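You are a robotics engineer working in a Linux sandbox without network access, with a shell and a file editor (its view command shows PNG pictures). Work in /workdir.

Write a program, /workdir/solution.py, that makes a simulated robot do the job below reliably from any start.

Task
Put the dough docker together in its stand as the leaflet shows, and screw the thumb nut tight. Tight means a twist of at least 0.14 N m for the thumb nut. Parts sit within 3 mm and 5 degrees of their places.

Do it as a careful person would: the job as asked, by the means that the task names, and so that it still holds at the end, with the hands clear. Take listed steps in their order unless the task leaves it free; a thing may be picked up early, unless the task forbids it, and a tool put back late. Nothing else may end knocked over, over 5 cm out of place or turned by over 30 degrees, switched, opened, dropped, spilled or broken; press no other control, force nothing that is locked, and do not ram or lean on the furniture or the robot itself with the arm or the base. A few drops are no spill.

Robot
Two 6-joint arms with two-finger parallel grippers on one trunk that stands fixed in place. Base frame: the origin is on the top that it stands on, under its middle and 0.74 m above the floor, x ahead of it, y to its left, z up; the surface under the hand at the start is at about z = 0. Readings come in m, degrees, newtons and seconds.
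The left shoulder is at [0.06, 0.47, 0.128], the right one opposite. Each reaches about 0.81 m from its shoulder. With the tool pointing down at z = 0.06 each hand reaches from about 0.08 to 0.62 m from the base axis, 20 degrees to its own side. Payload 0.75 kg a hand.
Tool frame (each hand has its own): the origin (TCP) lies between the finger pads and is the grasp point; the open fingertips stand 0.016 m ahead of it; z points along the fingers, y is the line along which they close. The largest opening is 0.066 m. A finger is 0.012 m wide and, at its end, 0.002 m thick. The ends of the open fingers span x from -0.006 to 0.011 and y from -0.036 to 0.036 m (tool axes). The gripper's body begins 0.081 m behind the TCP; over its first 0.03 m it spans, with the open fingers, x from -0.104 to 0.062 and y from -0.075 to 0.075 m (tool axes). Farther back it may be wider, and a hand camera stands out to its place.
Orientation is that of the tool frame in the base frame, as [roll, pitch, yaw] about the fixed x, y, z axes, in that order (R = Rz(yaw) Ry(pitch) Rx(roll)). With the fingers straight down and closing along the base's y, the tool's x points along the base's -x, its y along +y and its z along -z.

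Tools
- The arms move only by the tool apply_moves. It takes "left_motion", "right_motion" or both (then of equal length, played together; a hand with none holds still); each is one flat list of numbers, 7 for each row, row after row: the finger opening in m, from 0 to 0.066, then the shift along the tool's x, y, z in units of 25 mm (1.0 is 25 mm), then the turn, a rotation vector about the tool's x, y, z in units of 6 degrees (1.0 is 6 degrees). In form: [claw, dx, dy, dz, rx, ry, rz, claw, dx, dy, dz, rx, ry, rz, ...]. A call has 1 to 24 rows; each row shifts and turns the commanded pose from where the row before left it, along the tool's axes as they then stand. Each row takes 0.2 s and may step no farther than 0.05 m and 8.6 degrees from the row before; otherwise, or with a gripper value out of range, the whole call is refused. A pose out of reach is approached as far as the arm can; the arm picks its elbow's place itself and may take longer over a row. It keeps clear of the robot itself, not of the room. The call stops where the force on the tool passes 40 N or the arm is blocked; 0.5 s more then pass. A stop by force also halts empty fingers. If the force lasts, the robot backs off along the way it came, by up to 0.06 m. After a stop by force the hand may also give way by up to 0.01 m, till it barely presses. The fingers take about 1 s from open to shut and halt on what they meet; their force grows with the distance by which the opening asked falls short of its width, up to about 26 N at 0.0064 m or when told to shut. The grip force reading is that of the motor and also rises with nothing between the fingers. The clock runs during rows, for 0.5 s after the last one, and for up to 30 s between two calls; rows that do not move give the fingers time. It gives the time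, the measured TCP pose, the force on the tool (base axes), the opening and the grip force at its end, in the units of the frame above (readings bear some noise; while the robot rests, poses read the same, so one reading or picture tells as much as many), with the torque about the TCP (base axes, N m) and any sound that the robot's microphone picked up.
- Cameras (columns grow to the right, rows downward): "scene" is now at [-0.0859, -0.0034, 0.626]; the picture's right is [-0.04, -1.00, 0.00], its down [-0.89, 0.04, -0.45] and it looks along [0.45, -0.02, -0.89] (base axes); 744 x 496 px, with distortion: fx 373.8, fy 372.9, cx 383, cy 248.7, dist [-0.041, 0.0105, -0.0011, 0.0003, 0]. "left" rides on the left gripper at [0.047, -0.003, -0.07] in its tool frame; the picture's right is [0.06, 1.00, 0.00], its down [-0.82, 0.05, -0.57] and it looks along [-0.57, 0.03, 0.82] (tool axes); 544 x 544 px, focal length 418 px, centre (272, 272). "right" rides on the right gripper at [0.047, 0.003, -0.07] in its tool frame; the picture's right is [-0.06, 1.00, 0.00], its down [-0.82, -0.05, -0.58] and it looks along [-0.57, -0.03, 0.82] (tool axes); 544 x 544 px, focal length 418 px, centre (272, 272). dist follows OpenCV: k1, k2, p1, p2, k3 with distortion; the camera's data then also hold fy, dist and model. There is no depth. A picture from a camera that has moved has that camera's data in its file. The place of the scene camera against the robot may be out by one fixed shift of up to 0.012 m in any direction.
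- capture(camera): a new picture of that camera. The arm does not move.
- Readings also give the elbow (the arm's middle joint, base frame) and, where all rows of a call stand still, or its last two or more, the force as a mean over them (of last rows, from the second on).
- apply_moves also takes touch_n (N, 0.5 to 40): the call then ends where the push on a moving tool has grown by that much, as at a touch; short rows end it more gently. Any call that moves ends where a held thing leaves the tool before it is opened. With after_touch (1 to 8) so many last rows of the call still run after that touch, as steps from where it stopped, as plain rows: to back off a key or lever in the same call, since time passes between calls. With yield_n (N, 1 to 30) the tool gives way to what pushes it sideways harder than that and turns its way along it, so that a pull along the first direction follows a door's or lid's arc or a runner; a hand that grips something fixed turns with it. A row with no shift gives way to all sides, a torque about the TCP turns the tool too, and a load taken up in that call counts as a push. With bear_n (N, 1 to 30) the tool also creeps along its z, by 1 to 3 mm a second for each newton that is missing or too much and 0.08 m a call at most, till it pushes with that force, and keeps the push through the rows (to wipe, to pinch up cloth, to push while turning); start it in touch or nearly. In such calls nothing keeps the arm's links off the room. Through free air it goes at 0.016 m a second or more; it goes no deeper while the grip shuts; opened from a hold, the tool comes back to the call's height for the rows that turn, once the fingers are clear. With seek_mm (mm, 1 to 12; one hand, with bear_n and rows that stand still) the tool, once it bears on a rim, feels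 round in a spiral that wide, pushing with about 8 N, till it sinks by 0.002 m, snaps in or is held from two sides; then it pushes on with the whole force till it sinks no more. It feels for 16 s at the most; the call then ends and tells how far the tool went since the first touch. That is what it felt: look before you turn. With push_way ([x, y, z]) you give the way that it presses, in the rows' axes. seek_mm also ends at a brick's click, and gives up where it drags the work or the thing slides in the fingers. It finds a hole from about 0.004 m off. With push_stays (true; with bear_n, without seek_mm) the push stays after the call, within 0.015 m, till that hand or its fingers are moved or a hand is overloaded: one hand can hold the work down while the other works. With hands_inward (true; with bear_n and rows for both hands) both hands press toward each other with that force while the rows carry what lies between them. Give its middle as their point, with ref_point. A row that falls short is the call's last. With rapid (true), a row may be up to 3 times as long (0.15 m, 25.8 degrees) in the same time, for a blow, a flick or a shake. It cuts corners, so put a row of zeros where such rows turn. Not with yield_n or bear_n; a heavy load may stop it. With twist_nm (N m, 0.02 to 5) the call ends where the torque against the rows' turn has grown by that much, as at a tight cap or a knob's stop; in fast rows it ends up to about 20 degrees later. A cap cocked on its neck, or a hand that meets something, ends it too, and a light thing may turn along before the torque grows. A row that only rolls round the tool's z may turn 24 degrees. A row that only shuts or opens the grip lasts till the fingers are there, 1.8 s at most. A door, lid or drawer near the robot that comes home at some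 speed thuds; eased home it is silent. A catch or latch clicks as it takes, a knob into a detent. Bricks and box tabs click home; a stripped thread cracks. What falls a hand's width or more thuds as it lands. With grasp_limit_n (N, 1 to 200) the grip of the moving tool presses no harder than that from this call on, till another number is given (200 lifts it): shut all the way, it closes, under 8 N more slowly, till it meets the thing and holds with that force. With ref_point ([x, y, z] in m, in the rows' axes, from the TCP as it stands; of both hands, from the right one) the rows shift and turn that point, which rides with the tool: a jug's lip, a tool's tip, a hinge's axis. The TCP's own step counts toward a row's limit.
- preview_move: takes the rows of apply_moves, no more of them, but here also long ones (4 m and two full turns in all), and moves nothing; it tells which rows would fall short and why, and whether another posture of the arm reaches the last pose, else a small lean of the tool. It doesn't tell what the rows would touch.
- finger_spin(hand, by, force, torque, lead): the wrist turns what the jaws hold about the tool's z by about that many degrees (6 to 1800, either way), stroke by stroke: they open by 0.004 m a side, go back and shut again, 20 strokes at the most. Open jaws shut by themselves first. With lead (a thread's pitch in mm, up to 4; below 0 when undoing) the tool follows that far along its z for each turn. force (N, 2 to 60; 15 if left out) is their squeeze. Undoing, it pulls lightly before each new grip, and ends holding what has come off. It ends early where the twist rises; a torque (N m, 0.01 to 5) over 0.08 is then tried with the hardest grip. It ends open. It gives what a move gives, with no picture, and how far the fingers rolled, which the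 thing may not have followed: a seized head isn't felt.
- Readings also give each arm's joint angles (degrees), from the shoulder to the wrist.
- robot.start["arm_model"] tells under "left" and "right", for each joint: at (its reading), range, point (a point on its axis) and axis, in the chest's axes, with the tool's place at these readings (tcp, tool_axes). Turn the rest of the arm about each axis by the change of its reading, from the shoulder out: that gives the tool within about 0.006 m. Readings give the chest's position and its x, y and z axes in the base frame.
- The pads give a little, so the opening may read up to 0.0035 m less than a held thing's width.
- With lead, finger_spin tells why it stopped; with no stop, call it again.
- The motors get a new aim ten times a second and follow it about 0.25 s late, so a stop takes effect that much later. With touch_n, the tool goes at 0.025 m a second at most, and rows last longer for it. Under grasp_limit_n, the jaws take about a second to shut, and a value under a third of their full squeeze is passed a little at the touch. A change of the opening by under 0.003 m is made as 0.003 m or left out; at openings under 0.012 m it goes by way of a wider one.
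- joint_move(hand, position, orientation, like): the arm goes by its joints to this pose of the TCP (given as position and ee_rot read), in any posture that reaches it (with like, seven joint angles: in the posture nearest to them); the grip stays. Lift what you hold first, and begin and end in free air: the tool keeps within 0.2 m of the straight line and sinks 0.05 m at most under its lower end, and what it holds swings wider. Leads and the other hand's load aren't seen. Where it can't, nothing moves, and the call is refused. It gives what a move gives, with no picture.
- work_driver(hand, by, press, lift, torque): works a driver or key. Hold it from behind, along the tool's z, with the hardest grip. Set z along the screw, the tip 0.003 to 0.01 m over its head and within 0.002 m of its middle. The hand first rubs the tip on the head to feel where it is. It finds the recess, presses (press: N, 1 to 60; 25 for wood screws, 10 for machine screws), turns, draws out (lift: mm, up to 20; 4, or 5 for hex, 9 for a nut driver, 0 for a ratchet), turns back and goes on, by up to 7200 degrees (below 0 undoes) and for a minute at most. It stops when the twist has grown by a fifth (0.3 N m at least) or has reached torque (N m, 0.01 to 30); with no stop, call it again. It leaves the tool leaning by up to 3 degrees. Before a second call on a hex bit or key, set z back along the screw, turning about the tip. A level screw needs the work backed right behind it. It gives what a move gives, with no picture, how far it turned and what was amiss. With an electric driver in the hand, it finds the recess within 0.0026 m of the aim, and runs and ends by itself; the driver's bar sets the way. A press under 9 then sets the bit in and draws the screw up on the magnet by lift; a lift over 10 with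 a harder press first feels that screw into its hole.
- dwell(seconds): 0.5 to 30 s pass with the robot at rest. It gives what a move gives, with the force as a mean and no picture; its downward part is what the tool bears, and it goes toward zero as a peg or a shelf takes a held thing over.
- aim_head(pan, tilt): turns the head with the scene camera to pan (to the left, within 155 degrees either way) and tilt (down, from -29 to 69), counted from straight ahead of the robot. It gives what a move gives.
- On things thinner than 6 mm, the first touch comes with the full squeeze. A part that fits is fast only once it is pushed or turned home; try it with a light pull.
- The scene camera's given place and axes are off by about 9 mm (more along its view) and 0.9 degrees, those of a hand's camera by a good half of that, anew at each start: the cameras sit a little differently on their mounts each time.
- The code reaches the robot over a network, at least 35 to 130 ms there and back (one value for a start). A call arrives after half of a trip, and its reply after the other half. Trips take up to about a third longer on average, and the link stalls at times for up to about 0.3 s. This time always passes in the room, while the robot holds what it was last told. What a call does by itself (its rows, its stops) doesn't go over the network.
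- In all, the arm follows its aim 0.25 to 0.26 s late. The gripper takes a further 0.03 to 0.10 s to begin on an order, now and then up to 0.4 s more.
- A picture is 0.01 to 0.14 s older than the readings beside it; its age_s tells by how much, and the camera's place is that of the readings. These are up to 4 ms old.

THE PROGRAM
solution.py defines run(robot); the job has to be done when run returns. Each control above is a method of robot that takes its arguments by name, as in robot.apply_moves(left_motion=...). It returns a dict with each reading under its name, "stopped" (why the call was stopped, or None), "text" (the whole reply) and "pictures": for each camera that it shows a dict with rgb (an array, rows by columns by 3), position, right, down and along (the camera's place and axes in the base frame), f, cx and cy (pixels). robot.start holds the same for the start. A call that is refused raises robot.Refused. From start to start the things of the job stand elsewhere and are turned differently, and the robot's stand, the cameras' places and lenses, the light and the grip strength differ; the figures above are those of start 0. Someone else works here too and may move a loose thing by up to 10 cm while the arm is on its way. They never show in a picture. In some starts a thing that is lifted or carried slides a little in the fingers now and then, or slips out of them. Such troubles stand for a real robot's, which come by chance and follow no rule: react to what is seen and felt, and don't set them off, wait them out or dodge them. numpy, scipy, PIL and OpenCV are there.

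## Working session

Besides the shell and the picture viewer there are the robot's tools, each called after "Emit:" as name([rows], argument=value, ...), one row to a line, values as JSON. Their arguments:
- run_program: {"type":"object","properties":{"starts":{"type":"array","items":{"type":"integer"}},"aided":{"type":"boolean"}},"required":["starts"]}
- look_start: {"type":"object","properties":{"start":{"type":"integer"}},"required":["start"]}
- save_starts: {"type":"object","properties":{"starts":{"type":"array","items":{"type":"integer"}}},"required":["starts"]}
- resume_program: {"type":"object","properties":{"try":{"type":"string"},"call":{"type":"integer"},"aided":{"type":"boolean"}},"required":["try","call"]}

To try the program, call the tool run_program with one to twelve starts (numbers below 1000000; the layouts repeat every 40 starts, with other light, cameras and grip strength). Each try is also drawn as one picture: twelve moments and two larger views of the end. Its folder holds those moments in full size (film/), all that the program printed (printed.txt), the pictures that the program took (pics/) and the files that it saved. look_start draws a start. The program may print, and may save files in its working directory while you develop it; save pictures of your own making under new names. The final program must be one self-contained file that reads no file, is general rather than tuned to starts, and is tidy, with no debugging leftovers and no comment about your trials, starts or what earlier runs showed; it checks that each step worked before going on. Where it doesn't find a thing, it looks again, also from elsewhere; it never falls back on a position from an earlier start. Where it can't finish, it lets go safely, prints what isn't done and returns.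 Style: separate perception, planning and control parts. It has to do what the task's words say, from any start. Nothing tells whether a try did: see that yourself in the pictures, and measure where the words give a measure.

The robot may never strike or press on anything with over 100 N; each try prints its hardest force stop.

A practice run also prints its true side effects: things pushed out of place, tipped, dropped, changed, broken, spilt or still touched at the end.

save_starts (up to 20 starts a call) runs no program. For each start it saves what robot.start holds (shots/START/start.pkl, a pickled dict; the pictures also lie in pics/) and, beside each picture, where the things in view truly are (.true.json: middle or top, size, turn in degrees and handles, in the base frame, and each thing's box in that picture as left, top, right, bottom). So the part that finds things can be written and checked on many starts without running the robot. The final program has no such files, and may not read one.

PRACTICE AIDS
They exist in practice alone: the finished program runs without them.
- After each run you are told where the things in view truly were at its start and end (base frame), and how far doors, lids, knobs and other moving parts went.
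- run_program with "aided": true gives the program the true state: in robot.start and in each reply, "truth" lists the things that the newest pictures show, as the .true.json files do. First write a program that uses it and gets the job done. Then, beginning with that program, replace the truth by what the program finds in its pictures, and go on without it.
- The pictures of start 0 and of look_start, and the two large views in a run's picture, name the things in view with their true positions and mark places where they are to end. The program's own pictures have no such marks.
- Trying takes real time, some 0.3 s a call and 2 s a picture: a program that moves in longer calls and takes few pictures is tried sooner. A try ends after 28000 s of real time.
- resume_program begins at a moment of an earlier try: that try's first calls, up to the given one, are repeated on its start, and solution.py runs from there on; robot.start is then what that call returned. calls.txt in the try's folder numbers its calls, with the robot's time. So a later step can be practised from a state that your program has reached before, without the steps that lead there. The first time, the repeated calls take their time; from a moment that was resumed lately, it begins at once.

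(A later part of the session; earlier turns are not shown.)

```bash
        findings = [guess] if arm.hand in self.tips else []
        for lookout in tip_lookouts(arm.model, held, on_tip(held, guess, attitude)):
            if arm.model.motors(lookout) is None:
                continue
            if np.linalg.norm(lookout.p - arm.pose.p) > 0.008:
                arm.glide(lookout)
            view = arm.look()
            self.check_held(arm, view)
            tip, clarity = find_tip(view, guess, 0.007)
            say('  tip', mm(tip - self.bench.stand @ AXLE_TIP), '%.1f' % clarity)  # DEV
            rec('tip', tip=tip, guess=guess, clarity=clarity)  # DEV
            if clarity > 5:
                if any(np.linalg.norm(tip - other) < 0.0013 for other in findings):
                    self.tips[arm.hand] = self.bench.stand.inv @ tip
                    return tip
                findings.append(tip)
        return None

    def lower(self, arm, level, depth):
        """Lower the part in the hand onto the axle in short steps; gives how far it got past the tip."""
        point = self.in_hand[arm.hand].pose.p

        def sunk():
            return (level @ point - arm.pose @ point)[2]

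        arm.glide(level.shifted(0.011 * EZ))
        arm.settle(level.shifted(0.007 * EZ), point, OVER_TIP)
        arm.nudge(level.shifted(0.0025 * EZ), point, ALONG_AXLE)
        say('  hover', mm(level @ point - arm.pose @ point))  # DEV
        stalls = 0
        while sunk() < depth - 0.003 and stalls < 2:
            before = sunk()
            arm.nudge(level.shifted(-min(depth, before + 0.007) * EZ), point, ALONG_AXLE)
            say('  down', mm(level @ point - arm.pose @ point), arm.reply[arm.hand + '_contact_force'])  # DEV
            stalls += sunk() < before + 0.002
        return sunk()

    def thread(self, arm):
        """Put the part in the hand on the axle and let it go."""
        kind = self.in_hand[arm.hand].kind
        for _ in range(4):
            attitude = self.go_to_axle(arm)
            tip = self.sight_tip(arm, attitude)
            if tip is None:
                self.tips.pop(arm.hand, None)
                self.scan()
                continue
            level = on_tip(self.in_hand[arm.hand], tip, attitude)
            depth = min(THREADING_DEPTH, tip[2] - self.bench.stack_top - 0.002)
            try:
                self.lower(arm, level, depth)
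                held = self.check_held(arm, arm.look())
                offset = arm.pose @ held.pose.p - EZ * kind.height / 2 - tip
                say('  on', mm(offset))  # DEV
                if np.hypot(*offset[:2]) < 0.004 and offset[2] < (0.001 if kind is NUT else -0.009):
                    self.let_go(arm)
                    return
            finally:
                if arm.hand in self.in_hand and not fits_gap(kind, arm.gap):
                    self.let_go(arm)
                arm.glide(arm.pose.shifted(EZ * (level.p[2] + LOOK_HEIGHT - arm.pose.p[2])))
        raise Setback(f"the {kind.name} does not go on the axle")

    def is_on_axle(self, arm, kind):
        """Whether a part lies on top of the stack, as seen from the side."""
        seat = self.bench.seat(kind).shifted((self.tip_for(arm) - self.bench.stand @ AXLE_TIP) * (1, 1, 0))
        seat = seat.shifted(EZ * THREAD_LENGTH) if kind is NUT else seat
        solids = self.bench.solids() + axle_solids(self.bench.survey, self.bench.mounted + [kind])
        sights = [EZ]
        for _ in range(3):
            self.travel(arm, viewpoints(self.pilot(arm, solids), seat.p, arm.q, 0.16, sights), solids)
            view = arm.look()
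            part = find_stacked(view, kind, seat)
            say('stack', mm(part.pose.p - seat.p), 's%.2f' % part.support, 'sight %.0f' % (angle_between(view.pose.p - seat.p, EZ) / DEG))  # DEV
            rec('stack', kind=kind.name, seat=seat, pose=part.pose, support=part.support, n=len(self.bench.mounted))  # DEV
            if part.support > 0.0:
                return True
            sights.append(view.pose.p - seat.p)
        return False

    def recover(self):
        """After a setback: put down what is still held, open the fingers and withdraw."""
        for arm in self.arms.values():
            steps = [self.put_back, self.release, lambda a: self.back_off(a, self.pilot(a))]
            for step in steps:
                try:
                    step(arm)
                except (Setback, self.robot.Refused) as setback:
                    print(f"While withdrawing: {setback}.")
                    say('SETBACK in recovery', setback)  # DEV

    def put_back(self, arm):
        if arm.hand in self.in_hand and arm.gap > 0.004:
            self.lay_down(arm)

    def release(self, arm):
        self.in_hand.pop(arm.hand, None)
        if arm.opening == 0:
            arm.open(min(MAX_GAP, max(arm.gap + 0.012, 0.036)))

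    def mount(self, kind):
        """Get one more part onto the axle."""
        for _ in range(ATTEMPTS):
            arm = None
            try:
                arm = self.fetch(kind)
                if arm:
                    self.thread(arm)
            except (Setback, self.robot.Refused) as setback:
                print(f"{kind.name}: {setback}; trying again.")
                say('SETBACK', setback)  # DEV
                self.recover()
                continue  # DEV
            if arm and self.is_on_axle(arm, kind):
                return
        raise Setback(f"the {kind.name} could not be put on")

    # ---- screwing

    def straddle_nut(self, arm, nut, attitude):
        """Bring the open fingers round the nut; gives the nut as it now lies."""
        nut = find_stacked(arm.look(), NUT, nut.pose)
        say('nut', mm(nut.pose.p), 'tilt %.1f s%.2f' % (nut.tilt / DEG, nut.support))  # DEV
        rec('nut', pose=nut.pose, support=nut.support)  # DEV
        if nut.support < LEAST_SUPPORT[NUT]:
            raise Setback("the nut is not on the axle")
        goal = Pose(nut.pose.p - attitude @ NUT_GRIP, attitude)
        if np.linalg.norm(goal.p - arm.pose.p) > 0.008:
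            arm.glide(goal.shifted(0.004 * EZ))
        arm.settle(goal, NUT_GRIP, ROUND_NUT)
        if np.hypot(*(arm.pose @ NUT_GRIP - nut.pose.p)[:2]) > 0.002:
            raise Setback("the fingers did not get round the nut")
        return nut

    def wind_up(self, arm, friction):
        """Turn on in small steps while the twist rises; gives the twist that was reached."""
        twists = []
        while len(twists) < 16 and (len(twists) < 6 or max(twists[-4:]) > max(twists[:-4]) + 0.005):
            arm.roll(1.2 * DEG, 1.2 * DEG)
            twists.append(arm.steady_twist() - friction)
            if twists[-1] > TWIST_AIM:
                break
        say('  wind up', np.round(twists, 2), 'grip', arm.reply[arm.hand + '_finger_force'])  # DEV
        return max(twists)

    def stroke(self, arm, friction):
        """Turn the gripped nut for one stroke or until it resists; gives the twist that was reached."""
        while True:
            left = STROKE - STROKE_START - clockwise(arm.hand) * arm.q[5]
            if left < 10 * DEG or arm.roll(left, 6 * DEG, twist_nm=0.1):
                return 0.0
            twist = self.wind_up(arm, friction)
            if twist > 0.7 * TIGHT:
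                return twist

    def screw(self):
        """Screw the nut down by strokes of the last joint, and tighten it."""
        centre = self.bench.seat(NUT).p + EZ * THREAD_LENGTH
        options = {arm: screwing_pose(Pilot(arm.model, standing_solids(self.bench.survey), open_for(NUT)), centre)
                   for arm in self.arms.values()}
        if not any(options.values()):
            raise Setback("neither hand can turn the nut")
        arm = min((arm for arm in options if options[arm]), key=lambda a: options[a][0])
        lean, tool = options[arm]
        say('screw', arm.hand, 'lean %.1f' % (lean / DEG))  # DEV
        self.park()
        arm.opening = open_for(NUT)
        self.travel(arm, [arm.model.motors(tool.shifted(0.04 * EZ), JOINT_LEEWAY)],
                    self.bench.solids() + [part_solid(Part(NUT, Pose(centre)), 0.002)])
        frictions = []
        for _ in range(4):
            arm.roll(1.2 * DEG, 1.2 * DEG)
            frictions.append(arm.steady_twist())
        friction = max(0.0, np.mean(frictions[1:]))
        say('friction', np.round(frictions, 3))  # DEV
        nut = Part(NUT, Pose(centre + (self.tip_for(arm) - self.bench.stand @ AXLE_TIP) * (1, 1, 0)))
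        try:
            for _ in range(20):
                arm.roll(-STROKE_START - clockwise(arm.hand) * arm.q[5], 24 * DEG)
                nut = self.straddle_nut(arm, nut, tool.R)
                self.nut_start = self.nut_start or nut.pose.p[2]
                arm.grip(FULL_GRIP)
                if not fits_gap(NUT, arm.gap):
                    raise Setback("the fingers missed the nut")
                twist = self.stroke(arm, friction)
                say('  stroke', (arm.q / DEG).round(1), 'gap', mm(arm.gap), 'twist %.2f' % twist, 'sunk', mm(self.nut_start - nut.pose.p[2]))  # DEV
                arm.open(open_for(NUT))
                if twist > TIGHT and self.nut_start - nut.pose.p[2] > 0.6 * THREAD_LENGTH:
                    return twist
            raise Setback("the nut does not come tight")
        finally:
            arm.open(open_for(NUT))
            arm.glide(arm.pose.shifted(0.04 * EZ))

    # ---- the whole

    def assemble(self):
        self.set_up()
        for kind in LEAFLET_ORDER[:-1]:
            self.mount(kind)
            self.bench.mounted.append(kind)
        self.mount(NUT)
        twist = self.screw()
        self.bench.mounted.append(NUT)
        self.park()
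        print(f"The docker is put together; the nut was tightened with {twist:.2f} N m.")


def run(robot):
    job = Job(robot)
    try:
        job.assemble()
    except (Setback, robot.Refused) as setback:
        say('GAVE UP', setback)  # DEV
        job.recover()
        missing = LEAFLET_ORDER[len(job.bench.mounted):] if job.bench else LEAFLET_ORDER
        print(f"Not finished: {setback}. Still to be fitted: {', '.join(kind.name for kind in missing)}.")
E
python3 - <<'E'
def sub(f,a,b):
    s=open(f).read();assert s.count(a)==1,(f,a,s.count(a));open(f,'w').write(s.replace(a,b))
import os;os.chdir('/workdir/dev')
sub('src/60_planning.py','self.model, self.obstacles = model, Obstacles(solids)','self.model, self.obstacles, self.gap = model, Obstacles(solids), gap')
sub('src/55_poses.py','''def find_tip(''','''def find_again(view, part):
    """A part's pose from one more view, close by. Its size in the picture also corrects its height."""
    tilt, height = (0.01 * DEG, 0.002) if part.tilt < FLAT else (2 * DEG, 0.001)
    return refine([Sighting(view, part.kind)], part.pose, np.r_[tilt, tilt, 5 * DEG, 0.004, 0.004, height], (10, 6, 4, 2.5, 2))


def find_held(view, before):
    """The part between the fingers, in the tool's frame, given how it lay there before."""
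    sightings = [Sighting(view, before.kind, view.mount)]
    sigma = np.r_[[5 * DEG] * 3, [0.002] * 3]
    guesses = before.pose, sightings[0].search(before.pose.p, 0.005, [before.pose.R])[0][1]
    return max((refine(sightings, pose, sigma, (10, 6, 4, 2.5, 2)) for pose in guesses), key=lambda part: part.support)


def fits_gap(kind, gap):
    """Whether the fingers' opening is that of a sound grip across a part."""
    return -0.004 < gap - 2 * kind.radius < 0.0015


def find_stacked(view, kind, seat):
    """The part that best fits a view near its seat on the axle."""
    sightings = [Sighting(view, kind)]
    sigma = np.r_[[(3 if kind is NUT else 1) * DEG] * 2, 6 * DEG, 0.002, 0.002, 0.002]
    guesses = seat, sightings[0].search(seat.p, 0.004, [seat.R])[0][1]
    return max((refine(sightings, pose, sigma) for pose in guesses), key=lambda part: part.support)


def find_tip(''')
E
cat > exp/common.py <<'E'
import pickle, time, os, traceback
np.set_printoptions(precision=4,suppress=True,linewidth=170)
def dump(**extra):
    small=[(c,{k:(cv2.imencode('.png',v)[1] if k=='rgb' else v) for k,v in p.items()},g,t,tr) for c,p,g,t,tr in PICS]
    cal=[r['x'] for r in REC if r['tag']=='cal']
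    pickle.dump(dict(log=LOG,pics=small,rec=REC,cal=cal[-1] if cal else None,**extra),open('log.pkl','wb'))
_run=run
def run(robot):
    try: _run(robot)
    except Exception: say('CRASH',traceback.format_exc());print('CRASH')
    say('END cpu %.0f'%time.process_time());dump()
E
echo > exp/dev.py; python3 build.py dev
```

```text
1978 lines
```

```bash
cd /workdir; ls; ls dev dev/src dev/exp; wc -l dev/src/*
```

```text
dev
pics
runs
shots
solution.py
start0
view
dev:
_all.py
base.py
build.py
exp
fing.pkl
fing.py
gt.py
kin.py
layouts.py
lib.py
mont.py
scan.py
scene_cal.pkl
src
t1.py
t10.py
t2.py
t3.py
t4.py
t5.py
t6.py
t7.py
t8.py
t9.py
t_cal.py
u.py

dev/exp:
common.py
dev.py
e1.py
e2.py
e3.py
e4.py

dev/src:
10_geometry.py
20_kinematics.py
30_things.py
40_views.py
45_survey.py
50_parts.py
55_poses.py
60_planning.py
65_grasps.py
70_control.py
80_job.py
   98 dev/src/10_geometry.py
  105 dev/src/20_kinematics.py
   51 dev/src/30_things.py
   99 dev/src/40_views.py
  205 dev/src/45_survey.py
   85 dev/src/50_parts.py
  204 dev/src/55_poses.py
  216 dev/src/60_planning.py
  216 dev/src/65_grasps.py
  205 dev/src/70_control.py
  480 dev/src/80_job.py
 1964 total
```

```bash
cd /workdir/dev; cat src/80_job.py
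```

```text
# =============================================================================
# Control: the job
# =============================================================================

ATTEMPTS = 10                                        # for each part
LEAST_SUPPORT = {WHEEL: 0.42, RING: 0.55, BUSH: 0.55, NUT: 0.42}
AT_PART = within(0.001, 0.0007, 2)
OVER_TIP = within(0.0005, 0.003, 1.5)
ALONG_AXLE = within(0.0004, 0.0015, 1.5)
ROUND_NUT = within(0.0006, 0.002, 1.2)
TWIST_AIM = 0.24                                     # N m, well over what counts as tight


class Job:
    def __init__(self, robot):
        self.robot = robot
        self.bench, self.arms = None, {}
        self.in_hand = {}
        self.tips = {}
        self.nut_start = None

    # ---- getting about

    def pilot(self, arm, solids=None):
        held = self.in_hand.get(arm.hand)
        return Pilot(arm.model, solids or self.bench.solids(), arm.gap if held else max(arm.gap, arm.opening), held)

    def back_off(self, arm, pilot):
        """Leave a tight place along a straight line."""
        room = pilot.clearance(arm.q)
        if room < TRAVEL_MARGIN / 2:
            arm.glide(pilot.way_out(arm.pose, margin=min(0.0, room) - 0.002) or arm.pose.shifted(0.03 * EZ))
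        if not arm.in_step:
            arm.synchronise()

    def try_travel(self, arm, pilot, goal, onwards=()):
        route = pilot.route(arm.q, goal)
        if route is None or not arm.allows(route + list(onwards)):
            say('  no route' if route is None else '  not allowed', arm.hand, (goal / DEG).round())  # DEV
            return False
        arm.follow(route)
        return True

    def travel(self, arm, goals, solids=None):
        """Go to the first of some postures to which there is a way."""
        pilot = self.pilot(arm, solids)
        self.back_off(arm, pilot)
        if not any(self.try_travel(arm, pilot, goal) for goal in itertools.islice(goals, 10)):
            raise Setback(f"the {arm.hand} arm finds no way")

    def approach(self, arm, options):
        """Go to the free end of the first of some visits to which there is a way; gives that visit or None."""
        pilot = self.pilot(arm)
        self.back_off(arm, pilot)
        for visit in itertools.islice(options, 12):
            if self.try_travel(arm, pilot, arm.model.motors(visit.free), [arm.model.motors(visit.tool)]):
                return visit
        return None

    def park(self):
        for arm in self.arms.values():
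            if np.abs(arm.q - PARKED).max() > 3 * DEG:
                self.travel(arm, [PARKED])

    def scene_view(self):
        picture = self.robot.capture(camera="scene")["pictures"]["scene"]
        PICS.append(('scene', picture, 0, NOW[0].get('time_s'), None))  # DEV
        return View("scene", picture)

    def scan(self):
        self.park()
        self.bench.update(self.bench.survey.locate(self.scene_view()))

    # ---- getting ready

    def find_bench(self):
        """Find the fixtures, turning the head if they don't show at once."""
        view = View("scene", self.robot.start["pictures"]["scene"])
        for pan, tilt in ((0, 62), (0, 52), (20, 60), (-20, 60), (None, None)):
            places = find_fixtures(view)
            if places:
                survey = Survey(places)
                survey.fit([view], (6, 3))
                return Bench(survey)
            if pan is not None:
                self.robot.aim_head(pan=pan, tilt=tilt)
                view = self.scene_view()
        raise Setback("the stand and the boards are not to be seen")

    def survey_views(self, arm, targets, count):
        """Look at some points of the table from widely differing postures."""
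        solids = self.bench.solids() + [box(Pose(), (-1, -1, 0), (1, 1, 0.03))]
        pilot = self.pilot(arm, solids)
        for q in survey_postures(pilot, targets, arm.q, count):
            if self.try_travel(arm, pilot, q):
                yield arm.look()

    def set_up(self):
        """Find the bench, and measure the errors of the arms and cameras against it."""
        self.bench = self.find_bench()
        survey = self.bench.survey
        self.arms = {hand: Arm(self.robot, hand, survey) for hand in HANDS}
        for arm in self.arms.values():
            self.try_travel(arm, self.pilot(arm), PARKED)
            arm.synchronise()
        views = []
        for count in (9, 13):
            for arm, board in zip(self.arms.values(), ("blue", "yellow")):
                corners = np.array(list(itertools.product((-0.35, 0.35), (-0.35, 0.35), [0]))) * SLABS[board]
                views += self.survey_views(arm, [*(survey.frame(board) @ corners), self.bench.stand @ (0, 0.05, 0)], count)
                self.park()
            agreement = survey.calibrate(views + [self.scene_view()])
            say('cal', {h: round(float(a), 2) for h, a in agreement.items()}, len(views))  # DEV
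            rec('cal', x=survey._pack())  # DEV
            if min(agreement.values()) > 0.7:
                return
        raise Setback("the cameras' pictures do not agree on where things are")

    # ---- finding and taking a part

    def search(self, kind):
        """Look for a part all over the table with the hand cameras."""
        say('SEARCH', kind.name)  # DEV
        for arm in self.arms.values():
            side = 1 if arm.hand == "left" else -1
            targets = [np.array([x, side * y, 0]) for x in (0.02, 0.14, 0.27) for y in (0.03, 0.18, 0.34)]
            arm.open(MAX_GAP)
            for view in self.survey_views(arm, targets, 12):
                spots = self.bench.candidates(view, Plan(view).spots(kind))
                if spots and spots[0].support > 0.04:
                    self.park()
                    return spots[0]
            self.park()
        self.bench.false_spots.clear()
        raise Setback(f"no {kind.name} is to be found")

    def inspect(self, arm, spot):
        """The exact pose of a part, from two close views."""
        kind, point, views, points = spot.kind, spot.pose.p, [], []
        arm.opening = open_for(kind)
        for _ in range(2):
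            self.travel(arm, viewpoints(self.pilot(arm), point, arm.q, 0.15, [view.pose.p - point for view in views]))
            views.append(arm.look())
            points += [p for p in [spot_near(views[-1], kind, point)] if p is not None]
            point = points[0] if points else point
        part = measure_part(views, kind, point, self.bench.survey.floor)
        say('inspect', arm.hand, mm(part.pose.p), 'off', mm(part.pose.p - spot.pose.p), 'tilt %.0f s%.2f' % (part.tilt / DEG, part.support), len(points))  # DEV
        rec('inspect', kind=kind.name, pose=part.pose, support=part.support, spot=spot.pose.p)  # DEV
        if part.support < LEAST_SUPPORT[kind]:
            self.bench.false_spots.append((kind, spot.pose.p))
            raise Setback(f"there is no {kind.name} where one seemed to lie")
        return part

    def check_held(self, arm, view):
        """Measure anew how the part lies in the hand."""
        before = self.in_hand[arm.hand]
        held = find_held(view, before)
        say('  held', desc(held), 'gap', mm(arm.gap))  # DEV
        rec('held', kind=held.kind.name, pose=held.pose, before=before.pose, support=held.support, gap=arm.gap)  # DEV
        if held.support < LEAST_SUPPORT[held.kind] or not fits_gap(held.kind, arm.gap):
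            raise Setback(f"the {held.kind.name} does not sit well in the fingers")
        self.in_hand[arm.hand] = held
        return held

    def take(self, arm, part, visit):
        """From the free end of a visit, look once more, go in, pinch the part and lift it."""
        kind = part.kind
        now = find_again(arm.look(), part)
        say('  again', mm(now.pose.p - part.pose.p), 's%.2f' % now.support)  # DEV
        rec('again', kind=kind.name, pose=now.pose, before=part.pose, support=now.support)  # DEV
        if now.support < LEAST_SUPPORT[kind]:
            raise Setback(f"the {kind.name} is no longer where it was")
        goal = now.pose @ part.pose.inv @ visit.tool
        arm.glide(goal.shifted(0.004 * unit(visit.free.p - visit.tool.p)))
        arm.settle(goal, PINCH, AT_PART, 6)
        if np.linalg.norm(goal @ PINCH - arm.pose @ PINCH) > 0.003:
            raise Setback(f"the fingers did not get round the {kind.name}")
        expected = Part(kind, arm.pose.inv @ now.pose)
        arm.grip(GENTLE_GRIP)
        say('  gap', mm(arm.gap), 'expect', desc(expected))  # DEV
        if not fits_gap(kind, arm.gap):
            raise Setback(f"the fingers missed the {kind.name}")
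        arm.grip(WHEEL_GRIP if kind is WHEEL else FULL_GRIP)
        expected.pose.p[1] = 0
        self.in_hand[arm.hand] = expected
        arm.glide(visit.free)

    def lay_down(self, arm):
        """Set the part in the hand on a clear spot of a board."""
        held = self.in_hand[arm.hand]
        spots = clear_spots(self.bench, arm.model, held.kind, arm.pose.p * (1, 1, 0))[:24:3]
        fingers = Pilot(arm.model, self.bench.solids(), arm.gap + 0.005)
        visit = self.approach(arm, lay_downs(fingers, held, spots, arm.q))
        if visit is None:
            raise Setback(f"there is no place to lay the {held.kind.name} down")
        say('lay down', mm(visit.tool @ held.pose.p), 'tilt %.0f' % (Part(held.kind, visit.tool @ held.pose).tilt / DEG))  # DEV
        arm.glide(visit.tool.shifted(0.003 * EZ))
        arm.settle(visit.tool, held.pose.p, within(0.003, 0.0012, 4), 3)
        self.let_go(arm)
        arm.glide(visit.free)

    def let_go(self, arm):
        held = self.in_hand.pop(arm.hand)
        arm.open(open_for(held.kind))

    def tip_for(self, arm):
        """Where this arm last found the axle's tip, or where the stand's place puts it."""
        return self.bench.stand @ self.tips.get(arm.hand, AXLE_TIP)

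    def grasp_options(self, arm, part):
        """Sets of grasps, each with whether it suits the axle; the later ones only serve to move a part."""
        def pilot(opening, padding):
            return Pilot(arm.model, self.bench.solids(part.pose.p, padding), opening)

        wide, narrow = pilot(open_for(part.kind), 0.003), pilot(min(MAX_GAP, 2 * part.kind.radius + 0.01), -0.002)
        at_axle = Pilot(arm.model, standing_solids(self.bench.survey), 2 * part.kind.radius)
        leans = threadable_leans(at_axle, part.kind, self.tip_for(arm), self.bench.stand)
        yield True, wide, grasps(wide, part, leans, arm.q)
        yield True, narrow, grasps(narrow, part, leans, arm.q)
        yield False, narrow, grasps(narrow, part, ALL_LEANS, arm.q)
        yield False, narrow, grasps(narrow, part, ALL_LEANS, arm.q, np.array([0, -11, 11, -22, 22]) * DEG, 0.0055)

    def fetch(self, kind):
        """Take a part in a grasp that suits the axle, and give the arm; or move one to a better place, and give None."""
        self.scan()
        spot = self.bench.easiest(kind) or self.search(kind)
        say('=====', len(self.bench.mounted), kind.name, mm(spot.pose.p), 's%.2f' % spot.support, 'loose', len(self.bench.loose))  # DEV
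        self.bench.troublesome.append(spot.pose.p)
        for arm in sorted(self.arms.values(), key=lambda a: np.linalg.norm(a.pose.p - spot.pose.p)):
            part = self.inspect(arm, spot)
            self.bench.loose = [part if other is spot else other for other in self.bench.loose]
            for suits_axle, pilot, options in self.grasp_options(arm, part):
                arm.opening = pilot.gap
                visit = self.approach(arm, options)
                if visit:
                    say('  grasp', suits_axle, mm(pilot.gap), (arm.q / DEG).round())  # DEV
                    self.take(arm, part, visit)
                    self.bench.loose = [other for other in self.bench.loose if other is not part]
                    self.check_held(arm, arm.look())
                    if suits_axle:
                        return arm
                    self.lay_down(arm)
                    return None
            self.park()
        raise Setback(f"neither hand can take the {kind.name}")

    # ---- threading

    def go_to_axle(self, arm):
        """Bring the part in the hand beside the axle's tip; gives the attitude that it is to go on in."""
        held, tip = self.in_hand[arm.hand], self.tip_for(arm)
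        pilot = self.pilot(arm)
        self.back_off(arm, pilot)
        for attitude in threading_attitudes(self.pilot(arm, standing_solids(self.bench.survey)), held, tip, self.bench.stand):
            level = on_tip(held, tip, attitude)
            if self.try_travel(arm, pilot, arm.model.motors(tip_lookouts(arm.model, held, level)[0]), [arm.model.motors(level)]):
                say('at axle', (arm.q / DEG).round())  # DEV
                return attitude
        raise Setback(f"the {held.kind.name} cannot be brought to the axle like this")

    def sight_tip(self, arm, attitude):
        """Look for the axle's tip until two findings agree; gives it or None."""
        held, guess = self.in_hand[arm.hand], self.tip_for(arm)
        findings = [guess] if arm.hand in self.tips else []
        for lookout in tip_lookouts(arm.model, held, on_tip(held, guess, attitude)):
            if arm.model.motors(lookout) is None:
                continue
            if np.linalg.norm(lookout.p - arm.pose.p) > 0.008:
                arm.glide(lookout)
            view = arm.look()
            self.check_held(arm, view)
            tip, clarity = find_tip(view, guess, 0.007)
            say('  tip', mm(tip - self.bench.stand @ AXLE_TIP), '%.1f' % clarity)  # DEV
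            rec('tip', tip=tip, guess=guess, clarity=clarity)  # DEV
            if clarity > 5:
                if any(np.linalg.norm(tip - other) < 0.0013 for other in findings):
                    self.tips[arm.hand] = self.bench.stand.inv @ tip
                    return tip
                findings.append(tip)
        return None

    def lower(self, arm, level, depth):
        """Lower the part in the hand onto the axle in short steps; gives how far it got past the tip."""
        point = self.in_hand[arm.hand].pose.p

        def sunk():
            return (level @ point - arm.pose @ point)[2]

        arm.glide(level.shifted(0.011 * EZ))
        arm.settle(level.shifted(0.007 * EZ), point, OVER_TIP)
        arm.nudge(level.shifted(0.0025 * EZ), point, ALONG_AXLE)
        say('  hover', mm(level @ point - arm.pose @ point))  # DEV
        stalls = 0
        while sunk() < depth - 0.003 and stalls < 2:
            before = sunk()
            arm.nudge(level.shifted(-min(depth, before + 0.007) * EZ), point, ALONG_AXLE)
            say('  down', mm(level @ point - arm.pose @ point), arm.reply[arm.hand + '_contact_force'])  # DEV
            stalls += sunk() < before + 0.002
        return sunk()

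    def thread(self, arm):
        """Put the part in the hand on the axle and let it go."""
        kind = self.in_hand[arm.hand].kind
        for _ in range(4):
            attitude = self.go_to_axle(arm)
            tip = self.sight_tip(arm, attitude)
            if tip is None:
                self.tips.pop(arm.hand, None)
                self.scan()
                continue
            level = on_tip(self.in_hand[arm.hand], tip, attitude)
            depth = min(THREADING_DEPTH, tip[2] - self.bench.stack_top - 0.002)
            try:
                self.lower(arm, level, depth)
                held = self.check_held(arm, arm.look())
                offset = arm.pose @ held.pose.p - EZ * kind.height / 2 - tip
                say('  on', mm(offset))  # DEV
                if np.hypot(*offset[:2]) < 0.004 and offset[2] < (0.001 if kind is NUT else -0.009):
                    self.let_go(arm)
                    return
            finally:
                if arm.hand in self.in_hand and not fits_gap(kind, arm.gap):
                    self.let_go(arm)
                arm.glide(arm.pose.shifted(EZ * (level.p[2] + LOOK_HEIGHT - arm.pose.p[2])))
        raise Setback(f"the {kind.name} does not go on the axle")

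    def is_on_axle(self, arm, kind):
        """Whether a part lies on top of the stack, as seen from the side."""
        seat = self.bench.seat(kind).shifted((self.tip_for(arm) - self.bench.stand @ AXLE_TIP) * (1, 1, 0))
        seat = seat.shifted(EZ * THREAD_LENGTH) if kind is NUT else seat
        solids = self.bench.solids() + axle_solids(self.bench.survey, self.bench.mounted + [kind])
        sights = [EZ]
        for _ in range(3):
            self.travel(arm, viewpoints(self.pilot(arm, solids), seat.p, arm.q, 0.16, sights), solids)
            view = arm.look()
            part = find_stacked(view, kind, seat)
            say('stack', mm(part.pose.p - seat.p), 's%.2f' % part.support, 'sight %.0f' % (angle_between(view.pose.p - seat.p, EZ) / DEG))  # DEV
            rec('stack', kind=kind.name, seat=seat, pose=part.pose, support=part.support, n=len(self.bench.mounted))  # DEV
            if part.support > 0.0:
                return True
            sights.append(view.pose.p - seat.p)
        return False

    def recover(self):
        """After a setback: put down what is still held, open the fingers and withdraw."""
        for arm in self.arms.values():
            steps = [self.put_back, self.release, lambda a: self.back_off(a, self.pilot(a))]
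            for step in steps:
                try:
                    step(arm)
                except (Setback, self.robot.Refused) as setback:
                    print(f"While withdrawing: {setback}.")
                    say('SETBACK in recovery', setback)  # DEV

    def put_back(self, arm):
        if arm.hand in self.in_hand and arm.gap > 0.004:
            self.lay_down(arm)

    def release(self, arm):
        self.in_hand.pop(arm.hand, None)
        if arm.opening == 0:
            arm.open(min(MAX_GAP, max(arm.gap + 0.012, 0.036)))

    def mount(self, kind):
        """Get one more part onto the axle."""
        for _ in range(ATTEMPTS):
            arm = None
            try:
                arm = self.fetch(kind)
                if arm:
                    self.thread(arm)
            except (Setback, self.robot.Refused) as setback:
                print(f"{kind.name}: {setback}; trying again.")
                say('SETBACK', setback)  # DEV
                self.recover()
                continue  # DEV
            if arm and self.is_on_axle(arm, kind):
                return
        raise Setback(f"the {kind.name} could not be put on")

    # ---- screwing

    def straddle_nut(self, arm, nut, attitude):
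        """Bring the open fingers round the nut; gives the nut as it now lies."""
        nut = find_stacked(arm.look(), NUT, nut.pose)
        say('nut', mm(nut.pose.p), 'tilt %.1f s%.2f' % (nut.tilt / DEG, nut.support))  # DEV
        rec('nut', pose=nut.pose, support=nut.support)  # DEV
        if nut.support < LEAST_SUPPORT[NUT]:
            raise Setback("the nut is not on the axle")
        goal = Pose(nut.pose.p - attitude @ NUT_GRIP, attitude)
        if np.linalg.norm(goal.p - arm.pose.p) > 0.008:
            arm.glide(goal.shifted(0.004 * EZ))
        arm.settle(goal, NUT_GRIP, ROUND_NUT)
        if np.hypot(*(arm.pose @ NUT_GRIP - nut.pose.p)[:2]) > 0.002:
            raise Setback("the fingers did not get round the nut")
        return nut

    def wind_up(self, arm, friction):
        """Turn on in small steps while the twist rises; gives the twist that was reached."""
        twists = []
        while len(twists) < 16 and (len(twists) < 6 or max(twists[-4:]) > max(twists[:-4]) + 0.005):
            arm.roll(1.2 * DEG, 1.2 * DEG)
            twists.append(arm.steady_twist() - friction)
            if twists[-1] > TWIST_AIM:
                break
        say('  wind up', np.round(twists, 2), 'grip', arm.reply[arm.hand + '_finger_force'])  # DEV
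        return max(twists)

    def stroke(self, arm, friction):
        """Turn the gripped nut for one stroke or until it resists; gives the twist that was reached."""
        while True:
            left = STROKE - STROKE_START - clockwise(arm.hand) * arm.q[5]
            if left < 10 * DEG or arm.roll(left, 6 * DEG, twist_nm=0.1):
                return 0.0
            twist = self.wind_up(arm, friction)
            if twist > 0.7 * TIGHT:
                return twist

    def screw(self):
        """Screw the nut down by strokes of the last joint, and tighten it."""
        centre = self.bench.seat(NUT).p + EZ * THREAD_LENGTH
        options = {arm: screwing_pose(Pilot(arm.model, standing_solids(self.bench.survey), open_for(NUT)), centre)
                   for arm in self.arms.values()}
        if not any(options.values()):
            raise Setback("neither hand can turn the nut")
        arm = min((arm for arm in options if options[arm]), key=lambda a: options[a][0])
        lean, tool = options[arm]
        say('screw', arm.hand, 'lean %.1f' % (lean / DEG))  # DEV
        self.park()
        arm.opening = open_for(NUT)
        self.travel(arm, [arm.model.motors(tool.shifted(0.04 * EZ), JOINT_LEEWAY)],
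                    self.bench.solids() + [part_solid(Part(NUT, Pose(centre)), 0.002)])
        frictions = []
        for _ in range(4):
            arm.roll(1.2 * DEG, 1.2 * DEG)
            frictions.append(arm.steady_twist())
        friction = max(0.0, np.mean(frictions[1:]))
        say('friction', np.round(frictions, 3))  # DEV
        nut = Part(NUT, Pose(centre + (self.tip_for(arm) - self.bench.stand @ AXLE_TIP) * (1, 1, 0)))
        try:
            for _ in range(20):
                arm.roll(-STROKE_START - clockwise(arm.hand) * arm.q[5], 24 * DEG)
                nut = self.straddle_nut(arm, nut, tool.R)
                self.nut_start = self.nut_start or nut.pose.p[2]
                arm.grip(FULL_GRIP)
                if not fits_gap(NUT, arm.gap):
                    raise Setback("the fingers missed the nut")
                twist = self.stroke(arm, friction)
                say('  stroke', (arm.q / DEG).round(1), 'gap', mm(arm.gap), 'twist %.2f' % twist, 'sunk', mm(self.nut_start - nut.pose.p[2]))  # DEV
                arm.open(open_for(NUT))
                if twist > TIGHT and self.nut_start - nut.pose.p[2] > 0.6 * THREAD_LENGTH:
                    return twist
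            raise Setback("the nut does not come tight")
        finally:
            arm.open(open_for(NUT))
            arm.glide(arm.pose.shifted(0.04 * EZ))

    # ---- the whole

    def assemble(self):
        self.set_up()
        for kind in LEAFLET_ORDER[:-1]:
            self.mount(kind)
            self.bench.mounted.append(kind)
        self.mount(NUT)
        twist = self.screw()
        self.bench.mounted.append(NUT)
        self.park()
        print(f"The docker is put together; the nut was tightened with {twist:.2f} N m.")


def run(robot):
    job = Job(robot)
    try:
        job.assemble()
    except (Setback, robot.Refused) as setback:
        say('GAVE UP', setback)  # DEV
        job.recover()
        missing = LEAFLET_ORDER[len(job.bench.mounted):] if job.bench else LEAFLET_ORDER
        print(f"Not finished: {setback}. Still to be fitted: {', '.join(kind.name for kind in missing)}.")
```

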